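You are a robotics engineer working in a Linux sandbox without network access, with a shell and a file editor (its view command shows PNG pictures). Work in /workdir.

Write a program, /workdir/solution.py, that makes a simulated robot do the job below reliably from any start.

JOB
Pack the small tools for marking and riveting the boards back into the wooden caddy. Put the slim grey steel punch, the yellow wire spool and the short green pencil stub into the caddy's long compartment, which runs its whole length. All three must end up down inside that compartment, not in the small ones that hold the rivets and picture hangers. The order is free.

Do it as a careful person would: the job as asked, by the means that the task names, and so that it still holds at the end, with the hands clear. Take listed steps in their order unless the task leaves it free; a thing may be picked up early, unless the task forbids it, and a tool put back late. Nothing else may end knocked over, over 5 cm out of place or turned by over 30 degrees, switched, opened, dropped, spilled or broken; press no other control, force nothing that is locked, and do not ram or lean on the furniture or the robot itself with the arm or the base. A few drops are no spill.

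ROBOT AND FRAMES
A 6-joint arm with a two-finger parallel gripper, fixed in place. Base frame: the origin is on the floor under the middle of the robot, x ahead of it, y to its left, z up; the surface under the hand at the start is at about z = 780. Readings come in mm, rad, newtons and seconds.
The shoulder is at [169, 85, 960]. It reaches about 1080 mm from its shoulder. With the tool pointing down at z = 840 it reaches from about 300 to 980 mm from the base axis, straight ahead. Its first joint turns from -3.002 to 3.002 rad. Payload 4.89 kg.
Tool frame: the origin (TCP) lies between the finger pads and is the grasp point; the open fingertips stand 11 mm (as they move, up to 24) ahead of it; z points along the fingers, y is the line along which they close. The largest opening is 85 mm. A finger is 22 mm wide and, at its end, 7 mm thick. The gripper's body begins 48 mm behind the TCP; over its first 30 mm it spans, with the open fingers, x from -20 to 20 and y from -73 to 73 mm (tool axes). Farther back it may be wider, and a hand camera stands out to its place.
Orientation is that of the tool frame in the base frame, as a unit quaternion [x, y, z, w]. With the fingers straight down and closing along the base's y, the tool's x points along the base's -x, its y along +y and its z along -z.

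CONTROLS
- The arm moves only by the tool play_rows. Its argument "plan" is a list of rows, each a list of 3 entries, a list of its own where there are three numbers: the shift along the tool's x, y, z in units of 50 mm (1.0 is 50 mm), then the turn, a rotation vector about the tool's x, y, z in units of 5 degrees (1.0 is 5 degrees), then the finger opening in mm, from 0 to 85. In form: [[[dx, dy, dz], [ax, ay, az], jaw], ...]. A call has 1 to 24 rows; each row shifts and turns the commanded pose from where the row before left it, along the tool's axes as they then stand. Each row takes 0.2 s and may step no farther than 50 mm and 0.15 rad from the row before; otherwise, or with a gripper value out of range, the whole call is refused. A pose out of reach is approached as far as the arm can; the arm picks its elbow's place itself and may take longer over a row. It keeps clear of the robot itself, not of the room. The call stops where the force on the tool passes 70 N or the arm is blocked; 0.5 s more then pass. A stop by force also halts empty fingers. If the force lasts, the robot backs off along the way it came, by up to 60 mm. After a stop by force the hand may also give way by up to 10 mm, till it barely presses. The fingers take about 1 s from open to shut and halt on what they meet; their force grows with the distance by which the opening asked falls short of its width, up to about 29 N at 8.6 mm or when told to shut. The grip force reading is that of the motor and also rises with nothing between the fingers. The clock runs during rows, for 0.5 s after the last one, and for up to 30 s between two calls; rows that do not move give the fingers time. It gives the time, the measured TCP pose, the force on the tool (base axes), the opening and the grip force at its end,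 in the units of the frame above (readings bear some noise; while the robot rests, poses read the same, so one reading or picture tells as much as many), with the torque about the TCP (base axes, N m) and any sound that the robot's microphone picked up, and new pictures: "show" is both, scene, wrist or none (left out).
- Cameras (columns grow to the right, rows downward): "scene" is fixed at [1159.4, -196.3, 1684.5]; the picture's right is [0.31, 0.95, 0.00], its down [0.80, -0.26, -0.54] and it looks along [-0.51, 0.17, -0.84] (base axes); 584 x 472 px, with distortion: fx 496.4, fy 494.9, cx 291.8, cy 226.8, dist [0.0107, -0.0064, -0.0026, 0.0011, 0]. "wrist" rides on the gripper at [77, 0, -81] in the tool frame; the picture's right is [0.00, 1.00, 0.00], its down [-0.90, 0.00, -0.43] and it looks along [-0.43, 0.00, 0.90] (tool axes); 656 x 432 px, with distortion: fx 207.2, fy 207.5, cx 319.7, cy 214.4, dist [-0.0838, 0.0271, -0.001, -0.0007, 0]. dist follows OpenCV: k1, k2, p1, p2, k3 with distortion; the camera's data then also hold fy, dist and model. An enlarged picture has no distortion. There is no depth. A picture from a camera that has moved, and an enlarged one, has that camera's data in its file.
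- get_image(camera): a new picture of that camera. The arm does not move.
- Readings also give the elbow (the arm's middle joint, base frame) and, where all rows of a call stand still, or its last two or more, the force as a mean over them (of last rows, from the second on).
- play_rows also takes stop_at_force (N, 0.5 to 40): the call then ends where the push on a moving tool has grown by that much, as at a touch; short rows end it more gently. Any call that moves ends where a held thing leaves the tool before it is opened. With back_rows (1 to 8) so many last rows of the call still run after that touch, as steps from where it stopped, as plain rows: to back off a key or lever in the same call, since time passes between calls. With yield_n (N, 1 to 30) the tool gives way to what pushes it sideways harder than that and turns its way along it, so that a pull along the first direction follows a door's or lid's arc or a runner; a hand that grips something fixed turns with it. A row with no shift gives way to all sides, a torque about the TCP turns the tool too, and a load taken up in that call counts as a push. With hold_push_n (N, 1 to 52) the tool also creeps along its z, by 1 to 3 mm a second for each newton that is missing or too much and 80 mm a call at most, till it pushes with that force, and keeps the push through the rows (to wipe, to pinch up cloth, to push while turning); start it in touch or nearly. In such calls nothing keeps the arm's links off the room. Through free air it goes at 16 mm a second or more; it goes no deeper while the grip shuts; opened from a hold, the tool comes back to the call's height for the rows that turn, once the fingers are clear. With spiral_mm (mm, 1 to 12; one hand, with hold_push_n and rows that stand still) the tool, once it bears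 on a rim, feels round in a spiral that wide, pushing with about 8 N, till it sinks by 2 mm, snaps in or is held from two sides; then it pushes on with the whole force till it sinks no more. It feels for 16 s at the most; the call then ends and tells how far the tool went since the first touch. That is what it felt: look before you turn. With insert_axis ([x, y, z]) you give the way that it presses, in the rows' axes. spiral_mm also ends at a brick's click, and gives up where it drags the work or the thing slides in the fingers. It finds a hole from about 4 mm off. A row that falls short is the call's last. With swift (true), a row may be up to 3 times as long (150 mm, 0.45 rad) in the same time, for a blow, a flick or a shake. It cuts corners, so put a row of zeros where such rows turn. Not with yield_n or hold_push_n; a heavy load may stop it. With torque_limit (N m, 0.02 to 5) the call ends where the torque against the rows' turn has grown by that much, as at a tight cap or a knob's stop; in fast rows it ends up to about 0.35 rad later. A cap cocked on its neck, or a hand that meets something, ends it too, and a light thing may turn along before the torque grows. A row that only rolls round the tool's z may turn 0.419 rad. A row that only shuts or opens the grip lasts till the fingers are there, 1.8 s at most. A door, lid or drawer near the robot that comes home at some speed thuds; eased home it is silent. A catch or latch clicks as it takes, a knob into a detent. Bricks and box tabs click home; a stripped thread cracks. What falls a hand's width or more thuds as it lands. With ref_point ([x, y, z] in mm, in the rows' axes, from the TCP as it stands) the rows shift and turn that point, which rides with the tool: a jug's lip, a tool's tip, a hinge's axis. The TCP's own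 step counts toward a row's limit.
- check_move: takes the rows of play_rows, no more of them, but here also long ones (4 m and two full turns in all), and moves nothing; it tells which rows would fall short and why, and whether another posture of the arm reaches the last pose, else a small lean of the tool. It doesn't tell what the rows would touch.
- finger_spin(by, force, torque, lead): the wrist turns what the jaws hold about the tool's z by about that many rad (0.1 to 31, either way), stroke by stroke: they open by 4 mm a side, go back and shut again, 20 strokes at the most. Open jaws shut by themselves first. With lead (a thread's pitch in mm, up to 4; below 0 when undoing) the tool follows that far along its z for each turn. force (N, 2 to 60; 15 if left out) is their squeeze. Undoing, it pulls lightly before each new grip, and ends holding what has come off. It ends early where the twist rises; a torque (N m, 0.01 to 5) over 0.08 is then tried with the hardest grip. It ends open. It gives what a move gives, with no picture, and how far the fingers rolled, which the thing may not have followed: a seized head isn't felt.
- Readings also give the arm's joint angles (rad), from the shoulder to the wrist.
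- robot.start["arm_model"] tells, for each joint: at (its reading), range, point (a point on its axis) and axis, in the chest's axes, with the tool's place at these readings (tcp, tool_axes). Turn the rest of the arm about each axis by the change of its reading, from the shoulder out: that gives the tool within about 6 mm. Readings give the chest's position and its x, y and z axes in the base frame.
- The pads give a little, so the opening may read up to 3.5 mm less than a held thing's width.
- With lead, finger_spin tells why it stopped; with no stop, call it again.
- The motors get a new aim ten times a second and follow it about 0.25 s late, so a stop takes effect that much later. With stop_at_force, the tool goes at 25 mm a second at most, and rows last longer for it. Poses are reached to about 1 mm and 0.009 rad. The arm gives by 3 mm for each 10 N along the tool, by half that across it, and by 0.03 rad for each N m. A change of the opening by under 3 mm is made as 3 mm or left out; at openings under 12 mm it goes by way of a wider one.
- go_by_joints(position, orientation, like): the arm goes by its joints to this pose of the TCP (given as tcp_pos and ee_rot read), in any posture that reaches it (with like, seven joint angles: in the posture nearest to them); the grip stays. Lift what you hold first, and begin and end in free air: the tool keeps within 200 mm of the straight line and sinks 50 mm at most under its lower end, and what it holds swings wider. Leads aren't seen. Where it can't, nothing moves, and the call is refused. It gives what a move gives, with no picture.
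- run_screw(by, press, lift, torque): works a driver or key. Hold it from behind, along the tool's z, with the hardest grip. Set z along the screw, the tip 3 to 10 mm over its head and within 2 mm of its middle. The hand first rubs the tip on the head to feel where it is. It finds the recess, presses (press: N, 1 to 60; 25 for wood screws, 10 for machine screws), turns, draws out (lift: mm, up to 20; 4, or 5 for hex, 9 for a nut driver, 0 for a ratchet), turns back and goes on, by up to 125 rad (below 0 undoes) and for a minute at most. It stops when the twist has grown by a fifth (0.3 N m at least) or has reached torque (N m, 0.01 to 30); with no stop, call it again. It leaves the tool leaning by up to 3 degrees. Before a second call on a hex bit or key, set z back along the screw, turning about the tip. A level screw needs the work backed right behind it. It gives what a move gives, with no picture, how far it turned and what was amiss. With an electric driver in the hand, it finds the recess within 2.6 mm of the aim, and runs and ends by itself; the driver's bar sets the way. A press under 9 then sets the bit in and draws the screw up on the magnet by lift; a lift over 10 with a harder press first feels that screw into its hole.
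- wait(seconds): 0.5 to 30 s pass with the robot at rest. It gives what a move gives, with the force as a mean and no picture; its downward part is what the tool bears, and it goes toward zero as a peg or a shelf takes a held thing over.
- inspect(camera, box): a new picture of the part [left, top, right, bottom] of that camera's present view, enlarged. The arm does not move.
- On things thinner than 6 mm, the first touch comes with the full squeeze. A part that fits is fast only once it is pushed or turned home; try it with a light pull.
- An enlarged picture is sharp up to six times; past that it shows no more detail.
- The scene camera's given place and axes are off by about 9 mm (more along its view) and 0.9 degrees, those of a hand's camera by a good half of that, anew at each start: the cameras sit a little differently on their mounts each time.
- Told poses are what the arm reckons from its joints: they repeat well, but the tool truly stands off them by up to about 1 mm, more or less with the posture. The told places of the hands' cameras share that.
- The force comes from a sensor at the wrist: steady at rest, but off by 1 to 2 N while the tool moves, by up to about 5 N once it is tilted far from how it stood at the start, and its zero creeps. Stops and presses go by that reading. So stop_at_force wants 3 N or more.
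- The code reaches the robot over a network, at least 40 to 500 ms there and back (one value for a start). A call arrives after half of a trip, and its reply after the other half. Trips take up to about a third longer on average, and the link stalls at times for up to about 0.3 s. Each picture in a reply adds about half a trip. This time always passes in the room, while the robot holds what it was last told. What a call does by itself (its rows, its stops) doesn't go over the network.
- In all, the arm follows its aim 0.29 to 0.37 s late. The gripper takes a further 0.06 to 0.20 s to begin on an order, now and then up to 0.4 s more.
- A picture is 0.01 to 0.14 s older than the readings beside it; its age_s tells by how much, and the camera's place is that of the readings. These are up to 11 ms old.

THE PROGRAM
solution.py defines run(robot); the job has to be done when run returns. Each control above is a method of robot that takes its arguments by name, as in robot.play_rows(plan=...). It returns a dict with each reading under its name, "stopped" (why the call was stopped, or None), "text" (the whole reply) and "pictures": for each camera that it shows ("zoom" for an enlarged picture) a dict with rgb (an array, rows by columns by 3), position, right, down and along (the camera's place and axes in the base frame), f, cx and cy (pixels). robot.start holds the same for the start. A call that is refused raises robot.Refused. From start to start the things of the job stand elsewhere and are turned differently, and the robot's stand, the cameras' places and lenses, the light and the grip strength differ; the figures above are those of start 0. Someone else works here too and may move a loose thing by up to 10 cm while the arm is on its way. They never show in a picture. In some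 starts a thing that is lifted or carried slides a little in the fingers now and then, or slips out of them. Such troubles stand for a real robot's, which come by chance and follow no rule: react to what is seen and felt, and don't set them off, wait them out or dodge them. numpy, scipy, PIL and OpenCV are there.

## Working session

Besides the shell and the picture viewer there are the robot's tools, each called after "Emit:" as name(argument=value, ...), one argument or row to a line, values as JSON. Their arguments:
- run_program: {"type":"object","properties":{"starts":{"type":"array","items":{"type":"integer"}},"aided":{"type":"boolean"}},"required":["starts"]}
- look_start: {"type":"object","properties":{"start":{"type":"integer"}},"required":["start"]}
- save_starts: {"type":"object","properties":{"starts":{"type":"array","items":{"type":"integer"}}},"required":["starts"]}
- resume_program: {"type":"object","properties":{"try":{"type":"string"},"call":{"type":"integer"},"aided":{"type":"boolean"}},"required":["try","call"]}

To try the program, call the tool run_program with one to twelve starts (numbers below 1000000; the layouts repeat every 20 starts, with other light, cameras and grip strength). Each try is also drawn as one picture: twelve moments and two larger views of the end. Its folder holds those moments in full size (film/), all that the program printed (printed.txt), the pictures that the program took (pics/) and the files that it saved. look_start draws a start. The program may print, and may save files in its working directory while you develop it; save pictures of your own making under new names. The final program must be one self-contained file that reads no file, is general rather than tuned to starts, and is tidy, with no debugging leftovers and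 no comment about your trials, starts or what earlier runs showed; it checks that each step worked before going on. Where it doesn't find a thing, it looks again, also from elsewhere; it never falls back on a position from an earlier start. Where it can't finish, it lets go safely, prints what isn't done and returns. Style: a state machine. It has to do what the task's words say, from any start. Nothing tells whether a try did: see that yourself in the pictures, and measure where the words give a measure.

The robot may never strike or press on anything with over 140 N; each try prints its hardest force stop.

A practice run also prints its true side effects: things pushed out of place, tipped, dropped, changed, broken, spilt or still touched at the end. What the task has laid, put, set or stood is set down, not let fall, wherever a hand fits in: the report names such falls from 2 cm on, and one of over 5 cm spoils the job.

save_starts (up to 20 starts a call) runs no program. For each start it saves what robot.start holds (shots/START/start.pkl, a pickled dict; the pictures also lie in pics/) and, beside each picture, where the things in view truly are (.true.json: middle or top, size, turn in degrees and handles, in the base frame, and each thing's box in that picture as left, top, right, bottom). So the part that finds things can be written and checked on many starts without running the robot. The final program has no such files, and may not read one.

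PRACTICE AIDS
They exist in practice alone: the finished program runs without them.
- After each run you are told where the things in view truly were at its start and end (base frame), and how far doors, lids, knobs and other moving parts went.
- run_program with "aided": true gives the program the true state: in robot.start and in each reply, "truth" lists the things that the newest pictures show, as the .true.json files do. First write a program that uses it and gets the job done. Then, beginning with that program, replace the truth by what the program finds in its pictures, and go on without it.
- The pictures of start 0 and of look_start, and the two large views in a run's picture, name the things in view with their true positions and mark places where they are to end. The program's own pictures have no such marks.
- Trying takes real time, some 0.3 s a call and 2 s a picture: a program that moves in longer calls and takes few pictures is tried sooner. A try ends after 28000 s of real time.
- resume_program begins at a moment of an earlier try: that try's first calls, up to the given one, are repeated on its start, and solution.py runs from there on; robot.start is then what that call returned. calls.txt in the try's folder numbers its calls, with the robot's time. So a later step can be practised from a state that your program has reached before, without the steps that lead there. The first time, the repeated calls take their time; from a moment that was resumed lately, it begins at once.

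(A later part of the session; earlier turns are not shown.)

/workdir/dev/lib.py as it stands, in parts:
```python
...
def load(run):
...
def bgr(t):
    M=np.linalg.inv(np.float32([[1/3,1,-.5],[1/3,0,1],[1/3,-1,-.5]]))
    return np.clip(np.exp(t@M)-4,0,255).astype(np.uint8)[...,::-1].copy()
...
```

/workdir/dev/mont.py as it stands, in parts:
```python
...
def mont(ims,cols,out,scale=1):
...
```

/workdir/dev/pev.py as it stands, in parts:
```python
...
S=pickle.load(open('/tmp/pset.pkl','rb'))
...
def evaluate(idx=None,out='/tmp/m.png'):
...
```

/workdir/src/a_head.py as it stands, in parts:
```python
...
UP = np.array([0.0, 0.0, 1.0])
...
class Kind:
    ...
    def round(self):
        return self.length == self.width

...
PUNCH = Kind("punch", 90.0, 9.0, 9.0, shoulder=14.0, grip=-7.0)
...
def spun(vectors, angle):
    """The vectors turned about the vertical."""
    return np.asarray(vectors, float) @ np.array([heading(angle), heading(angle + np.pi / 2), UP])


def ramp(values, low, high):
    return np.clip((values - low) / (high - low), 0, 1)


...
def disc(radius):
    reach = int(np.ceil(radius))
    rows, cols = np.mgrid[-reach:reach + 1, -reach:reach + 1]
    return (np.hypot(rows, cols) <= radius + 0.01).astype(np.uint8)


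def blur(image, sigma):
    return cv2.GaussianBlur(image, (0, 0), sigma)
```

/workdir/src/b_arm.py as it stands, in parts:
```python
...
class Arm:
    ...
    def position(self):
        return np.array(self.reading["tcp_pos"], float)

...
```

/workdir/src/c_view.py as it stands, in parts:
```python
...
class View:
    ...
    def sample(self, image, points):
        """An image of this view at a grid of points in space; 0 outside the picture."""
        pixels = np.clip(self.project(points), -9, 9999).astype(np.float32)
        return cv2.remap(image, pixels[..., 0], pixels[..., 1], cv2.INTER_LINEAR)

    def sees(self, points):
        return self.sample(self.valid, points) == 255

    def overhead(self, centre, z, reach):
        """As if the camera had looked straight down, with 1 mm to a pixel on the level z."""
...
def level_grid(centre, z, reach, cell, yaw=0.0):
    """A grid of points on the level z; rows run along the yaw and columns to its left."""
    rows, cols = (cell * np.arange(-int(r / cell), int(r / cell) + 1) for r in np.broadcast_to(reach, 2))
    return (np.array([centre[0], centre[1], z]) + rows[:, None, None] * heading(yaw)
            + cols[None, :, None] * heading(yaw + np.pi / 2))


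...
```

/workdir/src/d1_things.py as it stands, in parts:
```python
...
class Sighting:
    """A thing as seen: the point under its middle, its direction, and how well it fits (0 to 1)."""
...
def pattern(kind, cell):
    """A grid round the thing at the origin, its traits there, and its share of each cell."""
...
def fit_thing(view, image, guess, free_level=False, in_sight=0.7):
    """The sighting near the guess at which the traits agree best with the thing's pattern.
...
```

View /tmp/m.png

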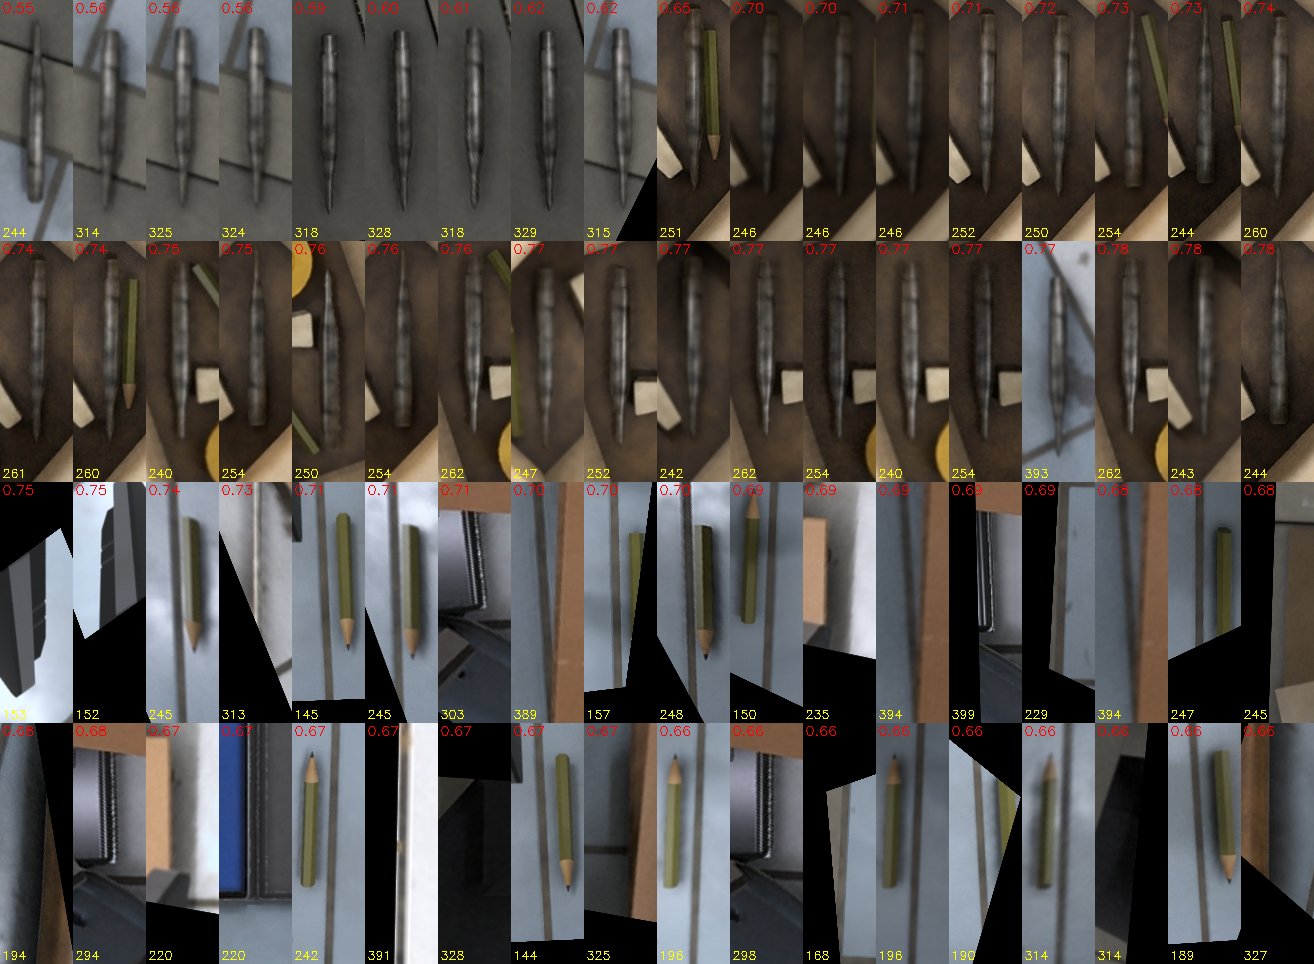

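```bash
cd /workdir && cat > dev/pev2.py <<'E'
import sys; sys.path.insert(0,'/workdir/dev')
from pev import *
tr,fa=pickle.load(open('/tmp/pev0.pkl','rb'))
def chans(tones):
    light, warm, green = cv2.split(blur(tones, 0.6))
    matt = cv2.morphologyEx(light, cv2.MORPH_OPEN, disc(3))
    dark = np.minimum(cv2.morphologyEx(matt, cv2.MORPH_BLACKHAT, disc(10)), 0.7)
    grey = ramp(np.abs(warm - 0.05), 0.35, 0.03)
    gleam = blur(np.minimum(light - matt, 0.3), 1)
    gx,gy=cv2.Sobel(blur(light,0.7),cv2.CV_32F,1,0)/8,cv2.Sobel(blur(light,0.7),cv2.CV_32F,0,1)/8
    a,b,c=blur(gx*gx,2),blur(gy*gy,2),blur(gx*gy,2)
    mot=np.sqrt(np.maximum((a+b)/2-np.sqrt(((a-b)/2)**2+c*c),0))
    return np.dstack([grey*(0.5+dark),4*gleam*grey,np.minimum(mot,0.03)/0.03,dark,np.minimum(mot,0.02)/0.02*grey]).astype(np.float32)
grid,exp,body=pattern(PUNCH,1.0)
E=np.dstack([exp,0.8*blur(body,1.5),0.5*body,0.8*blur(body,1.5)])
def feats(i,foot,yaw):
    top=S[i]['v'].overhead(foot,foot[2]+4.5,90); im=chans(top.tones)
    p=foot+spun(grid,yaw)+4.5*UP; seen=top.sees(p); f=np.dstack([top.sample(im[...,k].copy(),p) for k in range(im.shape[2])])[seen]; w=E[seen]
    f=f-f.mean(0); w=w-w.mean(0)
    return np.r_[(f*w).sum(0)/np.sqrt((f*f).sum(0)*(w*w).sum(0)+1e-9),(f*w).sum(0)/(w*w).sum(0)]
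np.set_printoptions(precision=2,suppress=True,linewidth=200)
T=np.array([feats(i,f,y) for _,i,f,y in tr]); F=np.array([feats(i,f,y) for s,i,f,y in fa if s>0.3])
print('dark true'); print(T[:9])
for n,A in (('T',T[9:]),('F',F)):
    print(n); print(np.percentile(A,[0,5,25,50,75,95,100],axis=0))
ims=[]
for _,i,f,y in [tr[k] for k in (0,1,4,10,11,32,50,70,90)]+fa[2:11]:
    top=S[i]['v'].overhead(f,f[2]+4.5,90); im=chans(top.tones); g=level_grid(f,f[2]+4.5,(60,18),0.5,y)
    ims.append(np.vstack([bgr(top.sample(top.tones,g))]+[np.dstack([np.clip(200*top.sample(im[...,k].copy(),g),0,255).astype(np.uint8)]*3) for k in (0,1,2)]))
mont(ims,18,'/tmp/m.png')
E
python3 dev/pev2.py
```

```text
dark true
[[0.46 0.76 0.55 0.41 0.6  0.29 0.92 0.66 0.34 0.67]
 [0.44 0.78 0.56 0.42 0.58 0.26 0.92 0.66 0.38 0.62]
 [0.43 0.79 0.58 0.38 0.62 0.24 0.94 0.7  0.29 0.68]
 [0.44 0.78 0.58 0.38 0.62 0.25 0.93 0.7  0.31 0.68]
 [0.49 0.88 0.82 0.56 0.74 0.18 1.21 0.96 0.38 0.79]
 [0.49 0.87 0.82 0.56 0.74 0.21 1.21 0.94 0.46 0.8 ]
 [0.56 0.92 0.83 0.61 0.73 0.16 1.36 0.97 0.38 0.8 ]
 [0.53 0.88 0.8  0.59 0.7  0.21 1.22 0.93 0.49 0.75]
 [0.56 0.75 0.52 0.54 0.59 0.35 0.84 0.62 0.46 0.64]]
T
[[ 0.57  0.48  0.45 -0.23  0.69  0.24  0.18  0.39 -0.17  0.58]
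 [ 0.72  0.71  0.49 -0.17  0.74  0.31  0.44  0.48 -0.14  0.7 ]
 [ 0.8   0.81  0.55 -0.06  0.82  0.42  0.77  0.57 -0.04  0.83]
 [ 0.86  0.86  0.63  0.79  0.86  0.88  0.93  0.72  0.98  0.91]
 [ 0.91  0.9   0.73  0.84  0.88  0.97  1.07  0.87  1.1   1.03]
 [ 0.96  0.93  0.79  0.91  0.93  1.05  1.22  0.93  1.21  1.09]
 [ 0.97  0.94  0.84  0.95  0.95  1.11  1.3   0.95  1.31  1.12]]
F
[[ 0.46 -0.38 -0.15 -0.27  0.16  0.12 -0.09 -0.16 -0.19  0.08]
 [ 0.54 -0.21 -0.02  0.31  0.29  0.39 -0.03 -0.01  0.26  0.21]
 [ 0.61 -0.04  0.12  0.46  0.42  0.47 -0.01  0.1   0.42  0.29]
 [ 0.69  0.18  0.24  0.65  0.49  0.53  0.05  0.18  0.64  0.36]
 [ 0.73  0.68  0.4   0.71  0.57  0.59  0.47  0.34  0.77  0.48]
 [ 0.78  0.82  0.54  0.77  0.67  0.83  0.63  0.54  0.92  0.66]
 [ 0.91  0.92  0.69  0.91  0.77  1.03  1.19  0.77  1.19  0.83]]
```

View /tmp/m.png

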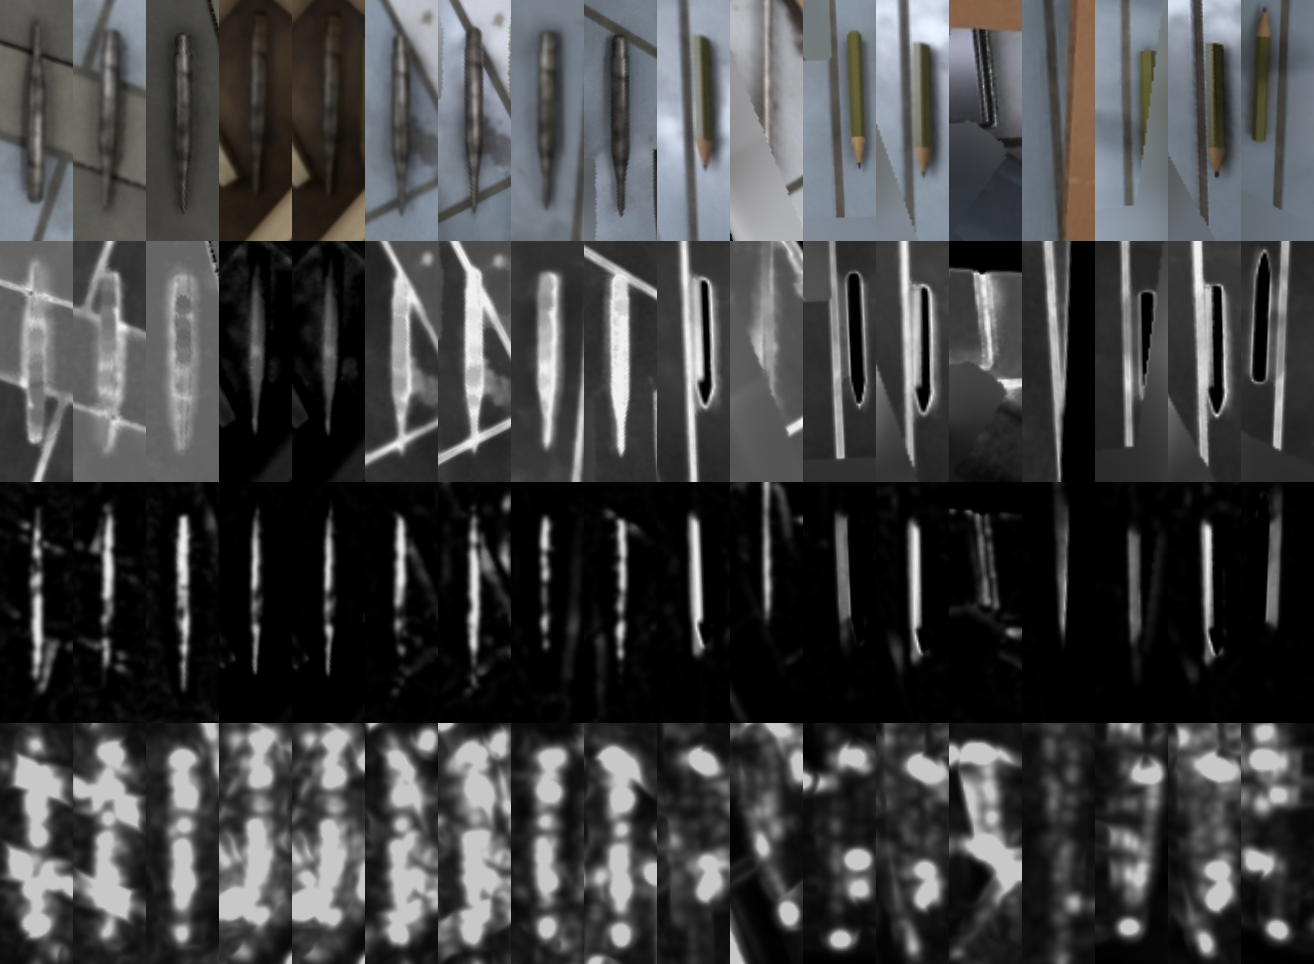

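```bash
cd /workdir && cat > dev/pev3.py <<'E'
import sys; sys.path.insert(0,'/workdir/dev')
from pev import *
tr,fa=pickle.load(open('/tmp/pev0.pkl','rb')); fa=[x for x in fa if x[0]>0.55]
tops={}
def top(i,f):
    k=(i,tuple(f))
    if k not in tops: tops[k]=S[i]['v'].overhead(f,f[2]+4.5,90)
    return tops[k]
def make(lo,hi,floor0,floor1,sig,gain,blk=7):
    def traits(kind,tones):
        light, warm, green = cv2.split(blur(tones, 0.6))
        matt = cv2.morphologyEx(light, cv2.MORPH_OPEN, disc(3))
        dark = np.minimum(cv2.morphologyEx(matt, cv2.MORPH_BLACKHAT, disc(10)), 0.7)
        grey = ramp(np.abs(warm - 0.05), 0.35, 0.03)
        gleam = blur(np.minimum(light - matt, 0.3), 1)
        m=blur(ramp(np.sqrt(np.maximum(cv2.cornerMinEigenVal(blur(light,0.7),blk),0)),lo,hi),sig)
        return gain*np.dstack([grey*(0.5+dark)*(floor0+(1-floor0)*m),4*gleam*grey*(floor1+(1-floor1)*m)])
    return traits
np.set_printoptions(precision=2,suppress=True,linewidth=200)
def ev(name,fn):
    def f(i,foot,yaw):
        t=top(i,foot); return fit_thing(t,fn(PUNCH,t.tones).astype(np.float32),Sighting(PUNCH,foot,yaw)).fit
    T=np.array([f(*x[1:]) for x in tr]); F=np.array([f(*x[1:]) for x in fa[::2]+fa[1:40:2]])
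    print(name,'dark',np.percentile(T[:9],[0,50]),'T',np.percentile(T[9:],[0,5,25,50]),'F',np.percentile(F,[100,99,95,75,50]),flush=True)
if __name__=='__main__':
    ev('old',lib.traits)
    for a in [(0.01,0.04,0.3,0.3,1.5,1),(0.01,0.04,0,0,1.5,1),(0.02,0.06,0.3,0.3,1.5,1),(0.01,0.04,0.3,0.0,2.5,1),(0.015,0.05,0.15,0.15,2.5,1.2),(0.015,0.05,0.15,0.15,2.5,1.2,5),(0.015,0.05,0.15,0.15,1,1.2,9)]:
        ev(a,make(*a))
E
OMP_NUM_THREADS=1 OPENBLAS_NUM_THREADS=1 python3 dev/pev3.py
```

```text
old dark [0.55 0.59] T [0.66 0.72 0.78 0.85] F [0.75 0.74 0.69 0.65 0.62]
(0.01, 0.04, 0.3, 0.3, 1.5, 1) dark [0.64 0.69] T [0.67 0.74 0.79 0.85] F [0.75 0.7  0.67 0.58 0.47]
(0.01, 0.04, 0, 0, 1.5, 1) dark [0.65 0.69] T [0.66 0.74 0.78 0.85] F [0.75 0.71 0.65 0.53 0.37]
(0.02, 0.06, 0.3, 0.3, 1.5, 1) dark [0.64 0.68] T [0.61 0.68 0.77 0.85] F [0.72 0.69 0.65 0.46 0.33]
(0.01, 0.04, 0.3, 0.0, 2.5, 1) dark [0.64 0.69] T [0.64 0.71 0.79 0.86] F [0.75 0.71 0.67 0.56 0.43]
(0.015, 0.05, 0.15, 0.15, 2.5, 1.2) dark [0.66 0.7 ] T [0.69 0.75 0.79 0.86] F [0.75 0.7  0.67 0.51 0.36]
(0.015, 0.05, 0.15, 0.15, 2.5, 1.2, 5) dark [0.66 0.71] T [0.66 0.75 0.79 0.86] F [0.74 0.72 0.67 0.46 0.33]
(0.015, 0.05, 0.15, 0.15, 1, 1.2, 9) dark [0.64 0.68] T [0.69 0.76 0.78 0.85] F [0.74 0.69 0.65 0.52 0.39]
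```

```bash
cd /workdir && cat > dev/pev4.py <<'E'
import sys; sys.path.insert(0,'/workdir/dev')
from pev import *
def traits(kind,tones):
    light, warm, green = cv2.split(blur(tones, 0.6))
    matt = cv2.morphologyEx(light, cv2.MORPH_OPEN, disc(3))
    dark = np.minimum(cv2.morphologyEx(matt, cv2.MORPH_BLACKHAT, disc(10)), 0.7)
    grey = ramp(np.abs(warm - 0.05), 0.35, 0.03)
    gleam = blur(np.minimum(light - matt, 0.3), 1)
    m=blur(ramp(np.sqrt(np.abs(cv2.cornerMinEigenVal(blur(light,0.7),7))),0.015,0.05),2.5)
    return np.dstack([0.5+dark,4*gleam])*(grey*(0.2+m))[...,None]
lib.traits=traits
tr,fa=evaluate()
pickle.dump(([(f,i,a.foot,a.yaw) for f,i,a in tr],[(f,i,a.foot,a.yaw) for f,i,a in fa]),open('/tmp/pev1.pkl','wb'))
print([(round(f,2),S[i]['tag'],a.foot[:2].round().tolist()) for f,i,a in fa[:24]])
E
OMP_NUM_THREADS=1 OPENBLAS_NUM_THREADS=1 python3 dev/pev4.py
```

```text
true 110 [0.66 0.71 0.75 0.78 0.84 0.91] false [0.77 0.74 0.68 0.66 0.62 0.59]
[(np.float64(0.77), 'start103:2', [775.0, 161.0]), (np.float64(0.76), 'start117:17', [495.0, 80.0]), (np.float64(0.75), 'start4:33', [886.0, -485.0]), (np.float64(0.74), 'start109:2', [774.0, 158.0]), (np.float64(0.73), 'start102:2', [775.0, 159.0]), (np.float64(0.73), 'start0:16', [494.0, 133.0]), (np.float64(0.72), 'start106:5', [582.0, 138.0]), (np.float64(0.72), 'start4:16', [203.0, 113.0]), (np.float64(0.71), 'start4:35', [879.0, -481.0]), (np.float64(0.7), 'start4:34', [883.0, -481.0]), (np.float64(0.69), 'start100:15', [638.0, 62.0]), (np.float64(0.69), 'start107:9', [546.0, 685.0]), (np.float64(0.69), 'start104:15', [695.0, -40.0]), (np.float64(0.69), 'start105:7', [696.0, -43.0]), (np.float64(0.69), 'start4:70', [561.0, 739.0]), (np.float64(0.69), 'start108:25', [696.0, 30.0]), (np.float64(0.68), 'start108:22',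 [696.0, 30.0]), (np.float64(0.68), 'start4:68', [494.0, 92.0]), (np.float64(0.68), 'start4:57', [725.0, 110.0]), (np.float64(0.68), 'start3:4', [941.0, -465.0]), (np.float64(0.67), 'start0:81', [874.0, 4.0]), (np.float64(0.67), 'start1:10', [900.0, -350.0]), (np.float64(0.67), 'start106:14', [696.0, 29.0]), (np.float64(0.67), 'start101:17', [696.0, -20.0])]
```

View /tmp/m.png

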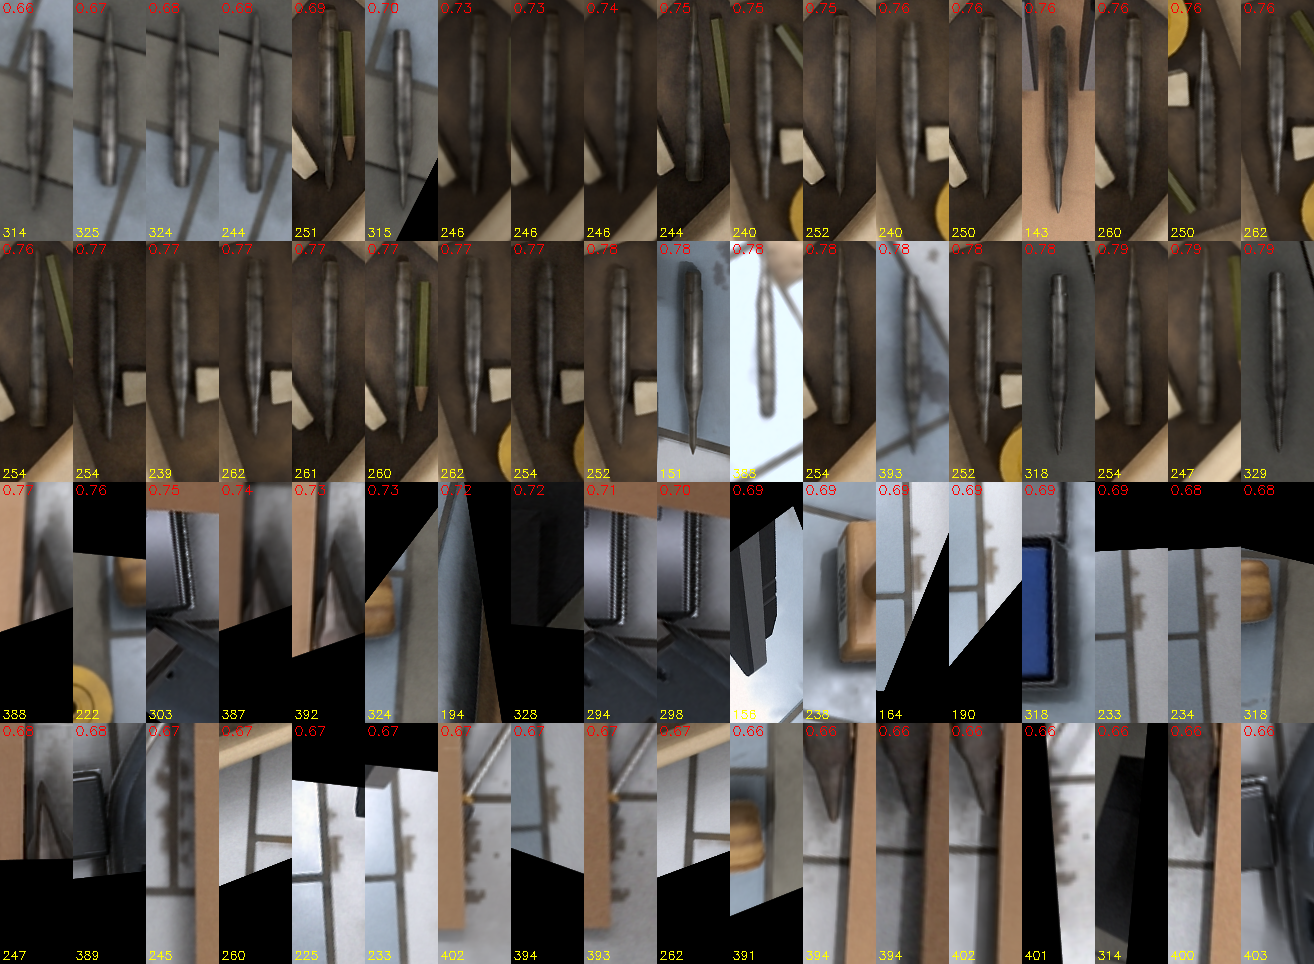

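```bash
cd /workdir && cat > dev/pev5.py <<'E'
import sys; sys.path.insert(0,'/workdir/dev')
from pev import *
tr,fa=pickle.load(open('/tmp/pev1.pkl','rb')); fa=[x for x in fa if x[0]>0.55]+[x for x in pickle.load(open('/tmp/pev0.pkl','rb'))[1] if x[0]>0.6]
def chans(tones):
    light, warm, green = cv2.split(blur(tones, 0.6))
    matt = cv2.morphologyEx(light, cv2.MORPH_OPEN, disc(3))
    dark = np.minimum(cv2.morphologyEx(matt, cv2.MORPH_BLACKHAT, disc(10)), 0.7)
    grey = ramp(np.abs(warm - 0.05), 0.35, 0.03)
    gleam = blur(np.minimum(light - matt, 0.3), 1)
    m=blur(ramp(np.sqrt(np.abs(cv2.cornerMinEigenVal(blur(light,0.7),7))),0.015,0.05),2.5)
    return np.dstack([np.dstack([0.5+dark,4*gleam])*(grey*(0.2+m))[...,None],grey*(0.5+dark),4*gleam*grey]).astype(np.float32),light
grid,exp,body=pattern(PUNCH,1.0); E=np.dstack([exp,exp])
def feats(i,foot,yaw):
    top=S[i]['v'].overhead(foot,foot[2]+4.5,90); im,light=chans(top.tones)
    p=foot+spun(grid,yaw)+4.5*UP; seen=top.sees(p); f=top.sample(im,p)[seen]; w=E[seen]
    f=f-f.mean(0); w=w-w.mean(0); pw=(w*w).sum(0)
    ncc=(f*w).sum(0)/np.sqrt(np.maximum((f*f).sum(0),0.2*pw)*pw+1e-9)
    L=top.sample(light,p)[18:70]; c=L.shape[1]//2
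    ridge=L[:,c-2:c+3].max(1); fl=np.maximum(L[:,c-6:c-1].min(1),L[:,c+2:c+7].min(1))
    prof=L[:,c-2:c+3].mean(1); hp=prof-cv2.blur(prof[:,None],(1,15))[:,0]
    return np.r_[ncc,body[seen].sum()/body.sum(),np.percentile(ridge-fl,25),np.median(np.abs(hp))]
T=np.array([np.r_[s,feats(i,f,y),S[i]['v'].position[2]-780] for s,i,f,y in tr]); F=np.array([np.r_[s,feats(i,f,y),S[i]['v'].position[2]-780] for s,i,f,y in fa if s>0.3])
pickle.dump((T,F),open('/tmp/TF.pkl','wb'))
np.set_printoptions(precision=2,suppress=True,linewidth=200)
print('fit c0g c1g c0 c1 share ridge mott dist')
for n,A in (('T',T),('F',F)):
    print(n); print(np.percentile(A,[0,5,25,50,75,95,100],axis=0))
for name,fn in dict(gm=lambda A:np.sqrt(np.maximum(A[:,1],0)*np.maximum(A[:,2],0))*A[:,5],mean=lambda A:(A[:,1]+A[:,2])/2*A[:,5],mn=lambda A:np.minimum(A[:,1],A[:,2])*A[:,5]).items():
    print(name,np.sort(fn(T))[:10],np.sort(fn(F))[::-1][:10])
E
python3 dev/pev5.py
```

```text
fit c0g c1g c0 c1 share ridge mott dist
T
[[  0.66   0.59   0.48   0.36   0.45   1.     0.     0.04 142.97]
 [  0.71   0.7    0.71   0.43   0.7    1.     0.06   0.05 151.89]
 [  0.78   0.8    0.81   0.77   0.8    1.     0.17   0.06 237.65]
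 [  0.84   0.85   0.85   0.85   0.85   1.     0.27   0.07 249.88]
 [  0.88   0.91   0.91   0.9    0.9    1.     0.42   0.07 328.68]
 [  0.92   0.95   0.93   0.96   0.93   1.     0.62   0.08 398.51]
 [  0.94   0.96   0.94   0.97   0.94   1.     0.72   0.08 402.71]]
F
[[  0.55   0.21  -0.18   0.24  -0.18   0.66   0.     0.   144.36]
 [  0.57   0.32  -0.01   0.41  -0.04   0.7    0.     0.01 156.57]
 [  0.6    0.51   0.07   0.58   0.03   0.85   0.     0.01 231.97]
 [  0.62   0.65   0.25   0.64   0.22   1.     0.     0.02 251.48]
 [  0.64   0.71   0.51   0.71   0.62   1.     0.05   0.05 383.92]
 [  0.69   0.77   0.69   0.78   0.8    1.     0.38   0.09 400.46]
 [  0.77   0.85   0.88   0.91   0.93   1.     0.62   0.18 402.73]]
gm [0.66 0.69 0.7  0.7  0.71 0.72 0.72 0.76 0.76 0.79] [0.71 0.71 0.7  0.68 0.67 0.67 0.66 0.66 0.65 0.65]
mean [0.69 0.7  0.7  0.7  0.71 0.72 0.73 0.76 0.77 0.79] [0.72 0.71 0.71 0.68 0.68 0.68 0.66 0.66 0.66 0.66]
mn [0.48 0.59 0.62 0.63 0.63 0.64 0.65 0.67 0.67 0.7 ] [0.67 0.67 0.65 0.64 0.63 0.62 0.62 0.62 0.61 0.61]
```

```bash
cd /workdir && python3 - <<'E'
import pickle,numpy as np
T,F=pickle.load(open('/tmp/TF.pkl','rb')); np.set_printoptions(precision=2,suppress=True,linewidth=200)
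r=lambda v,a,b:np.clip((v-a)/(b-a),0,1)
P=lambda A,k:np.maximum(A[:,k],0)
for name,fn in dict(
 gm_m=lambda A:np.sqrt(P(A,1)*P(A,2))*A[:,5]*r(A[:,7],-0.02,0.045),
 mean_m=lambda A:(P(A,1)+P(A,2))/2*A[:,5]*r(A[:,7],-0.02,0.045),
 ung_m=lambda A:(P(A,3)+P(A,4))/2*A[:,5]*r(A[:,7],-0.02,0.045),
 ).items():
    print(name,np.sort(fn(T))[:12],np.sort(fn(F))[::-1][:14])
fn=lambda A:(P(A,1)+P(A,2))/2*A[:,5]*r(A[:,7],-0.02,0.045)
print(F[np.argsort(-fn(F))[:12]]); print(T[np.argsort(fn(T))[:8]])
E
```

```text
gm_m [0.66 0.69 0.7  0.7  0.71 0.72 0.72 0.76 0.76 0.78 0.79 0.79] [0.71 0.71 0.66 0.66 0.65 0.65 0.64 0.64 0.64 0.62 0.62 0.62 0.62 0.62]
mean_m [0.69 0.7  0.7  0.7  0.71 0.72 0.73 0.76 0.77 0.78 0.79 0.79] [0.71 0.71 0.66 0.66 0.65 0.65 0.64 0.64 0.64 0.63 0.63 0.62 0.62 0.62]
ung_m [0.58 0.59 0.61 0.61 0.63 0.64 0.66 0.66 0.66 0.67 0.71 0.73] [0.67 0.67 0.61 0.61 0.6  0.6  0.6  0.6  0.59 0.59 0.59 0.58 0.58 0.58]
[[  0.67   0.67   0.75   0.59   0.74   1.     0.07   0.13 244.73]
 [  0.62   0.67   0.74   0.61   0.74   1.     0.06   0.11 244.73]
 [  0.73   0.66   0.88   0.44   0.87   0.86   0.35   0.05 391.9 ]
 [  0.66   0.67   0.65   0.56   0.65   1.     0.02   0.07 394.33]
 [  0.66   0.68   0.62   0.57   0.6    1.     0.     0.05 400.46]
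 [  0.66   0.67   0.63   0.57   0.6    1.     0.     0.07 402.71]
 [  0.65   0.67   0.62   0.55   0.6    1.     0.     0.05 382.97]
 [  0.65   0.67   0.6    0.59   0.59   1.     0.     0.06 383.91]
 [  0.68   0.74   0.63   0.7    0.62   0.94   0.1    0.04 294.45]
 [  0.66   0.7    0.56   0.6    0.54   1.     0.     0.05 402.33]
 [  0.66   0.72   0.66   0.67   0.65   0.91   0.1    0.05 298.45]
 [  0.7    0.72   0.66   0.67   0.65   0.91   0.13   0.05 298.45]]
[[  0.66   0.59   0.8    0.42   0.8    1.     0.23   0.07 314.23]
 [  0.82   0.92   0.48   0.88   0.45   1.     0.01   0.05 380.1 ]
 [  0.68   0.64   0.76   0.42   0.75   1.     0.27   0.07 323.94]
 [  0.67   0.63   0.78   0.4    0.76   1.     0.23   0.06 325.04]
 [  0.76   0.81   0.62   0.84   0.61   1.     0.01   0.06 142.97]
 [  0.7    0.67   0.78   0.55   0.77   1.     0.19   0.06 314.74]
 [  0.68   0.63   0.82   0.42   0.81   1.     0.27   0.07 244.14]
 [  0.78   0.83   0.7    0.81   0.73   1.     0.05   0.06 387.63]]
```

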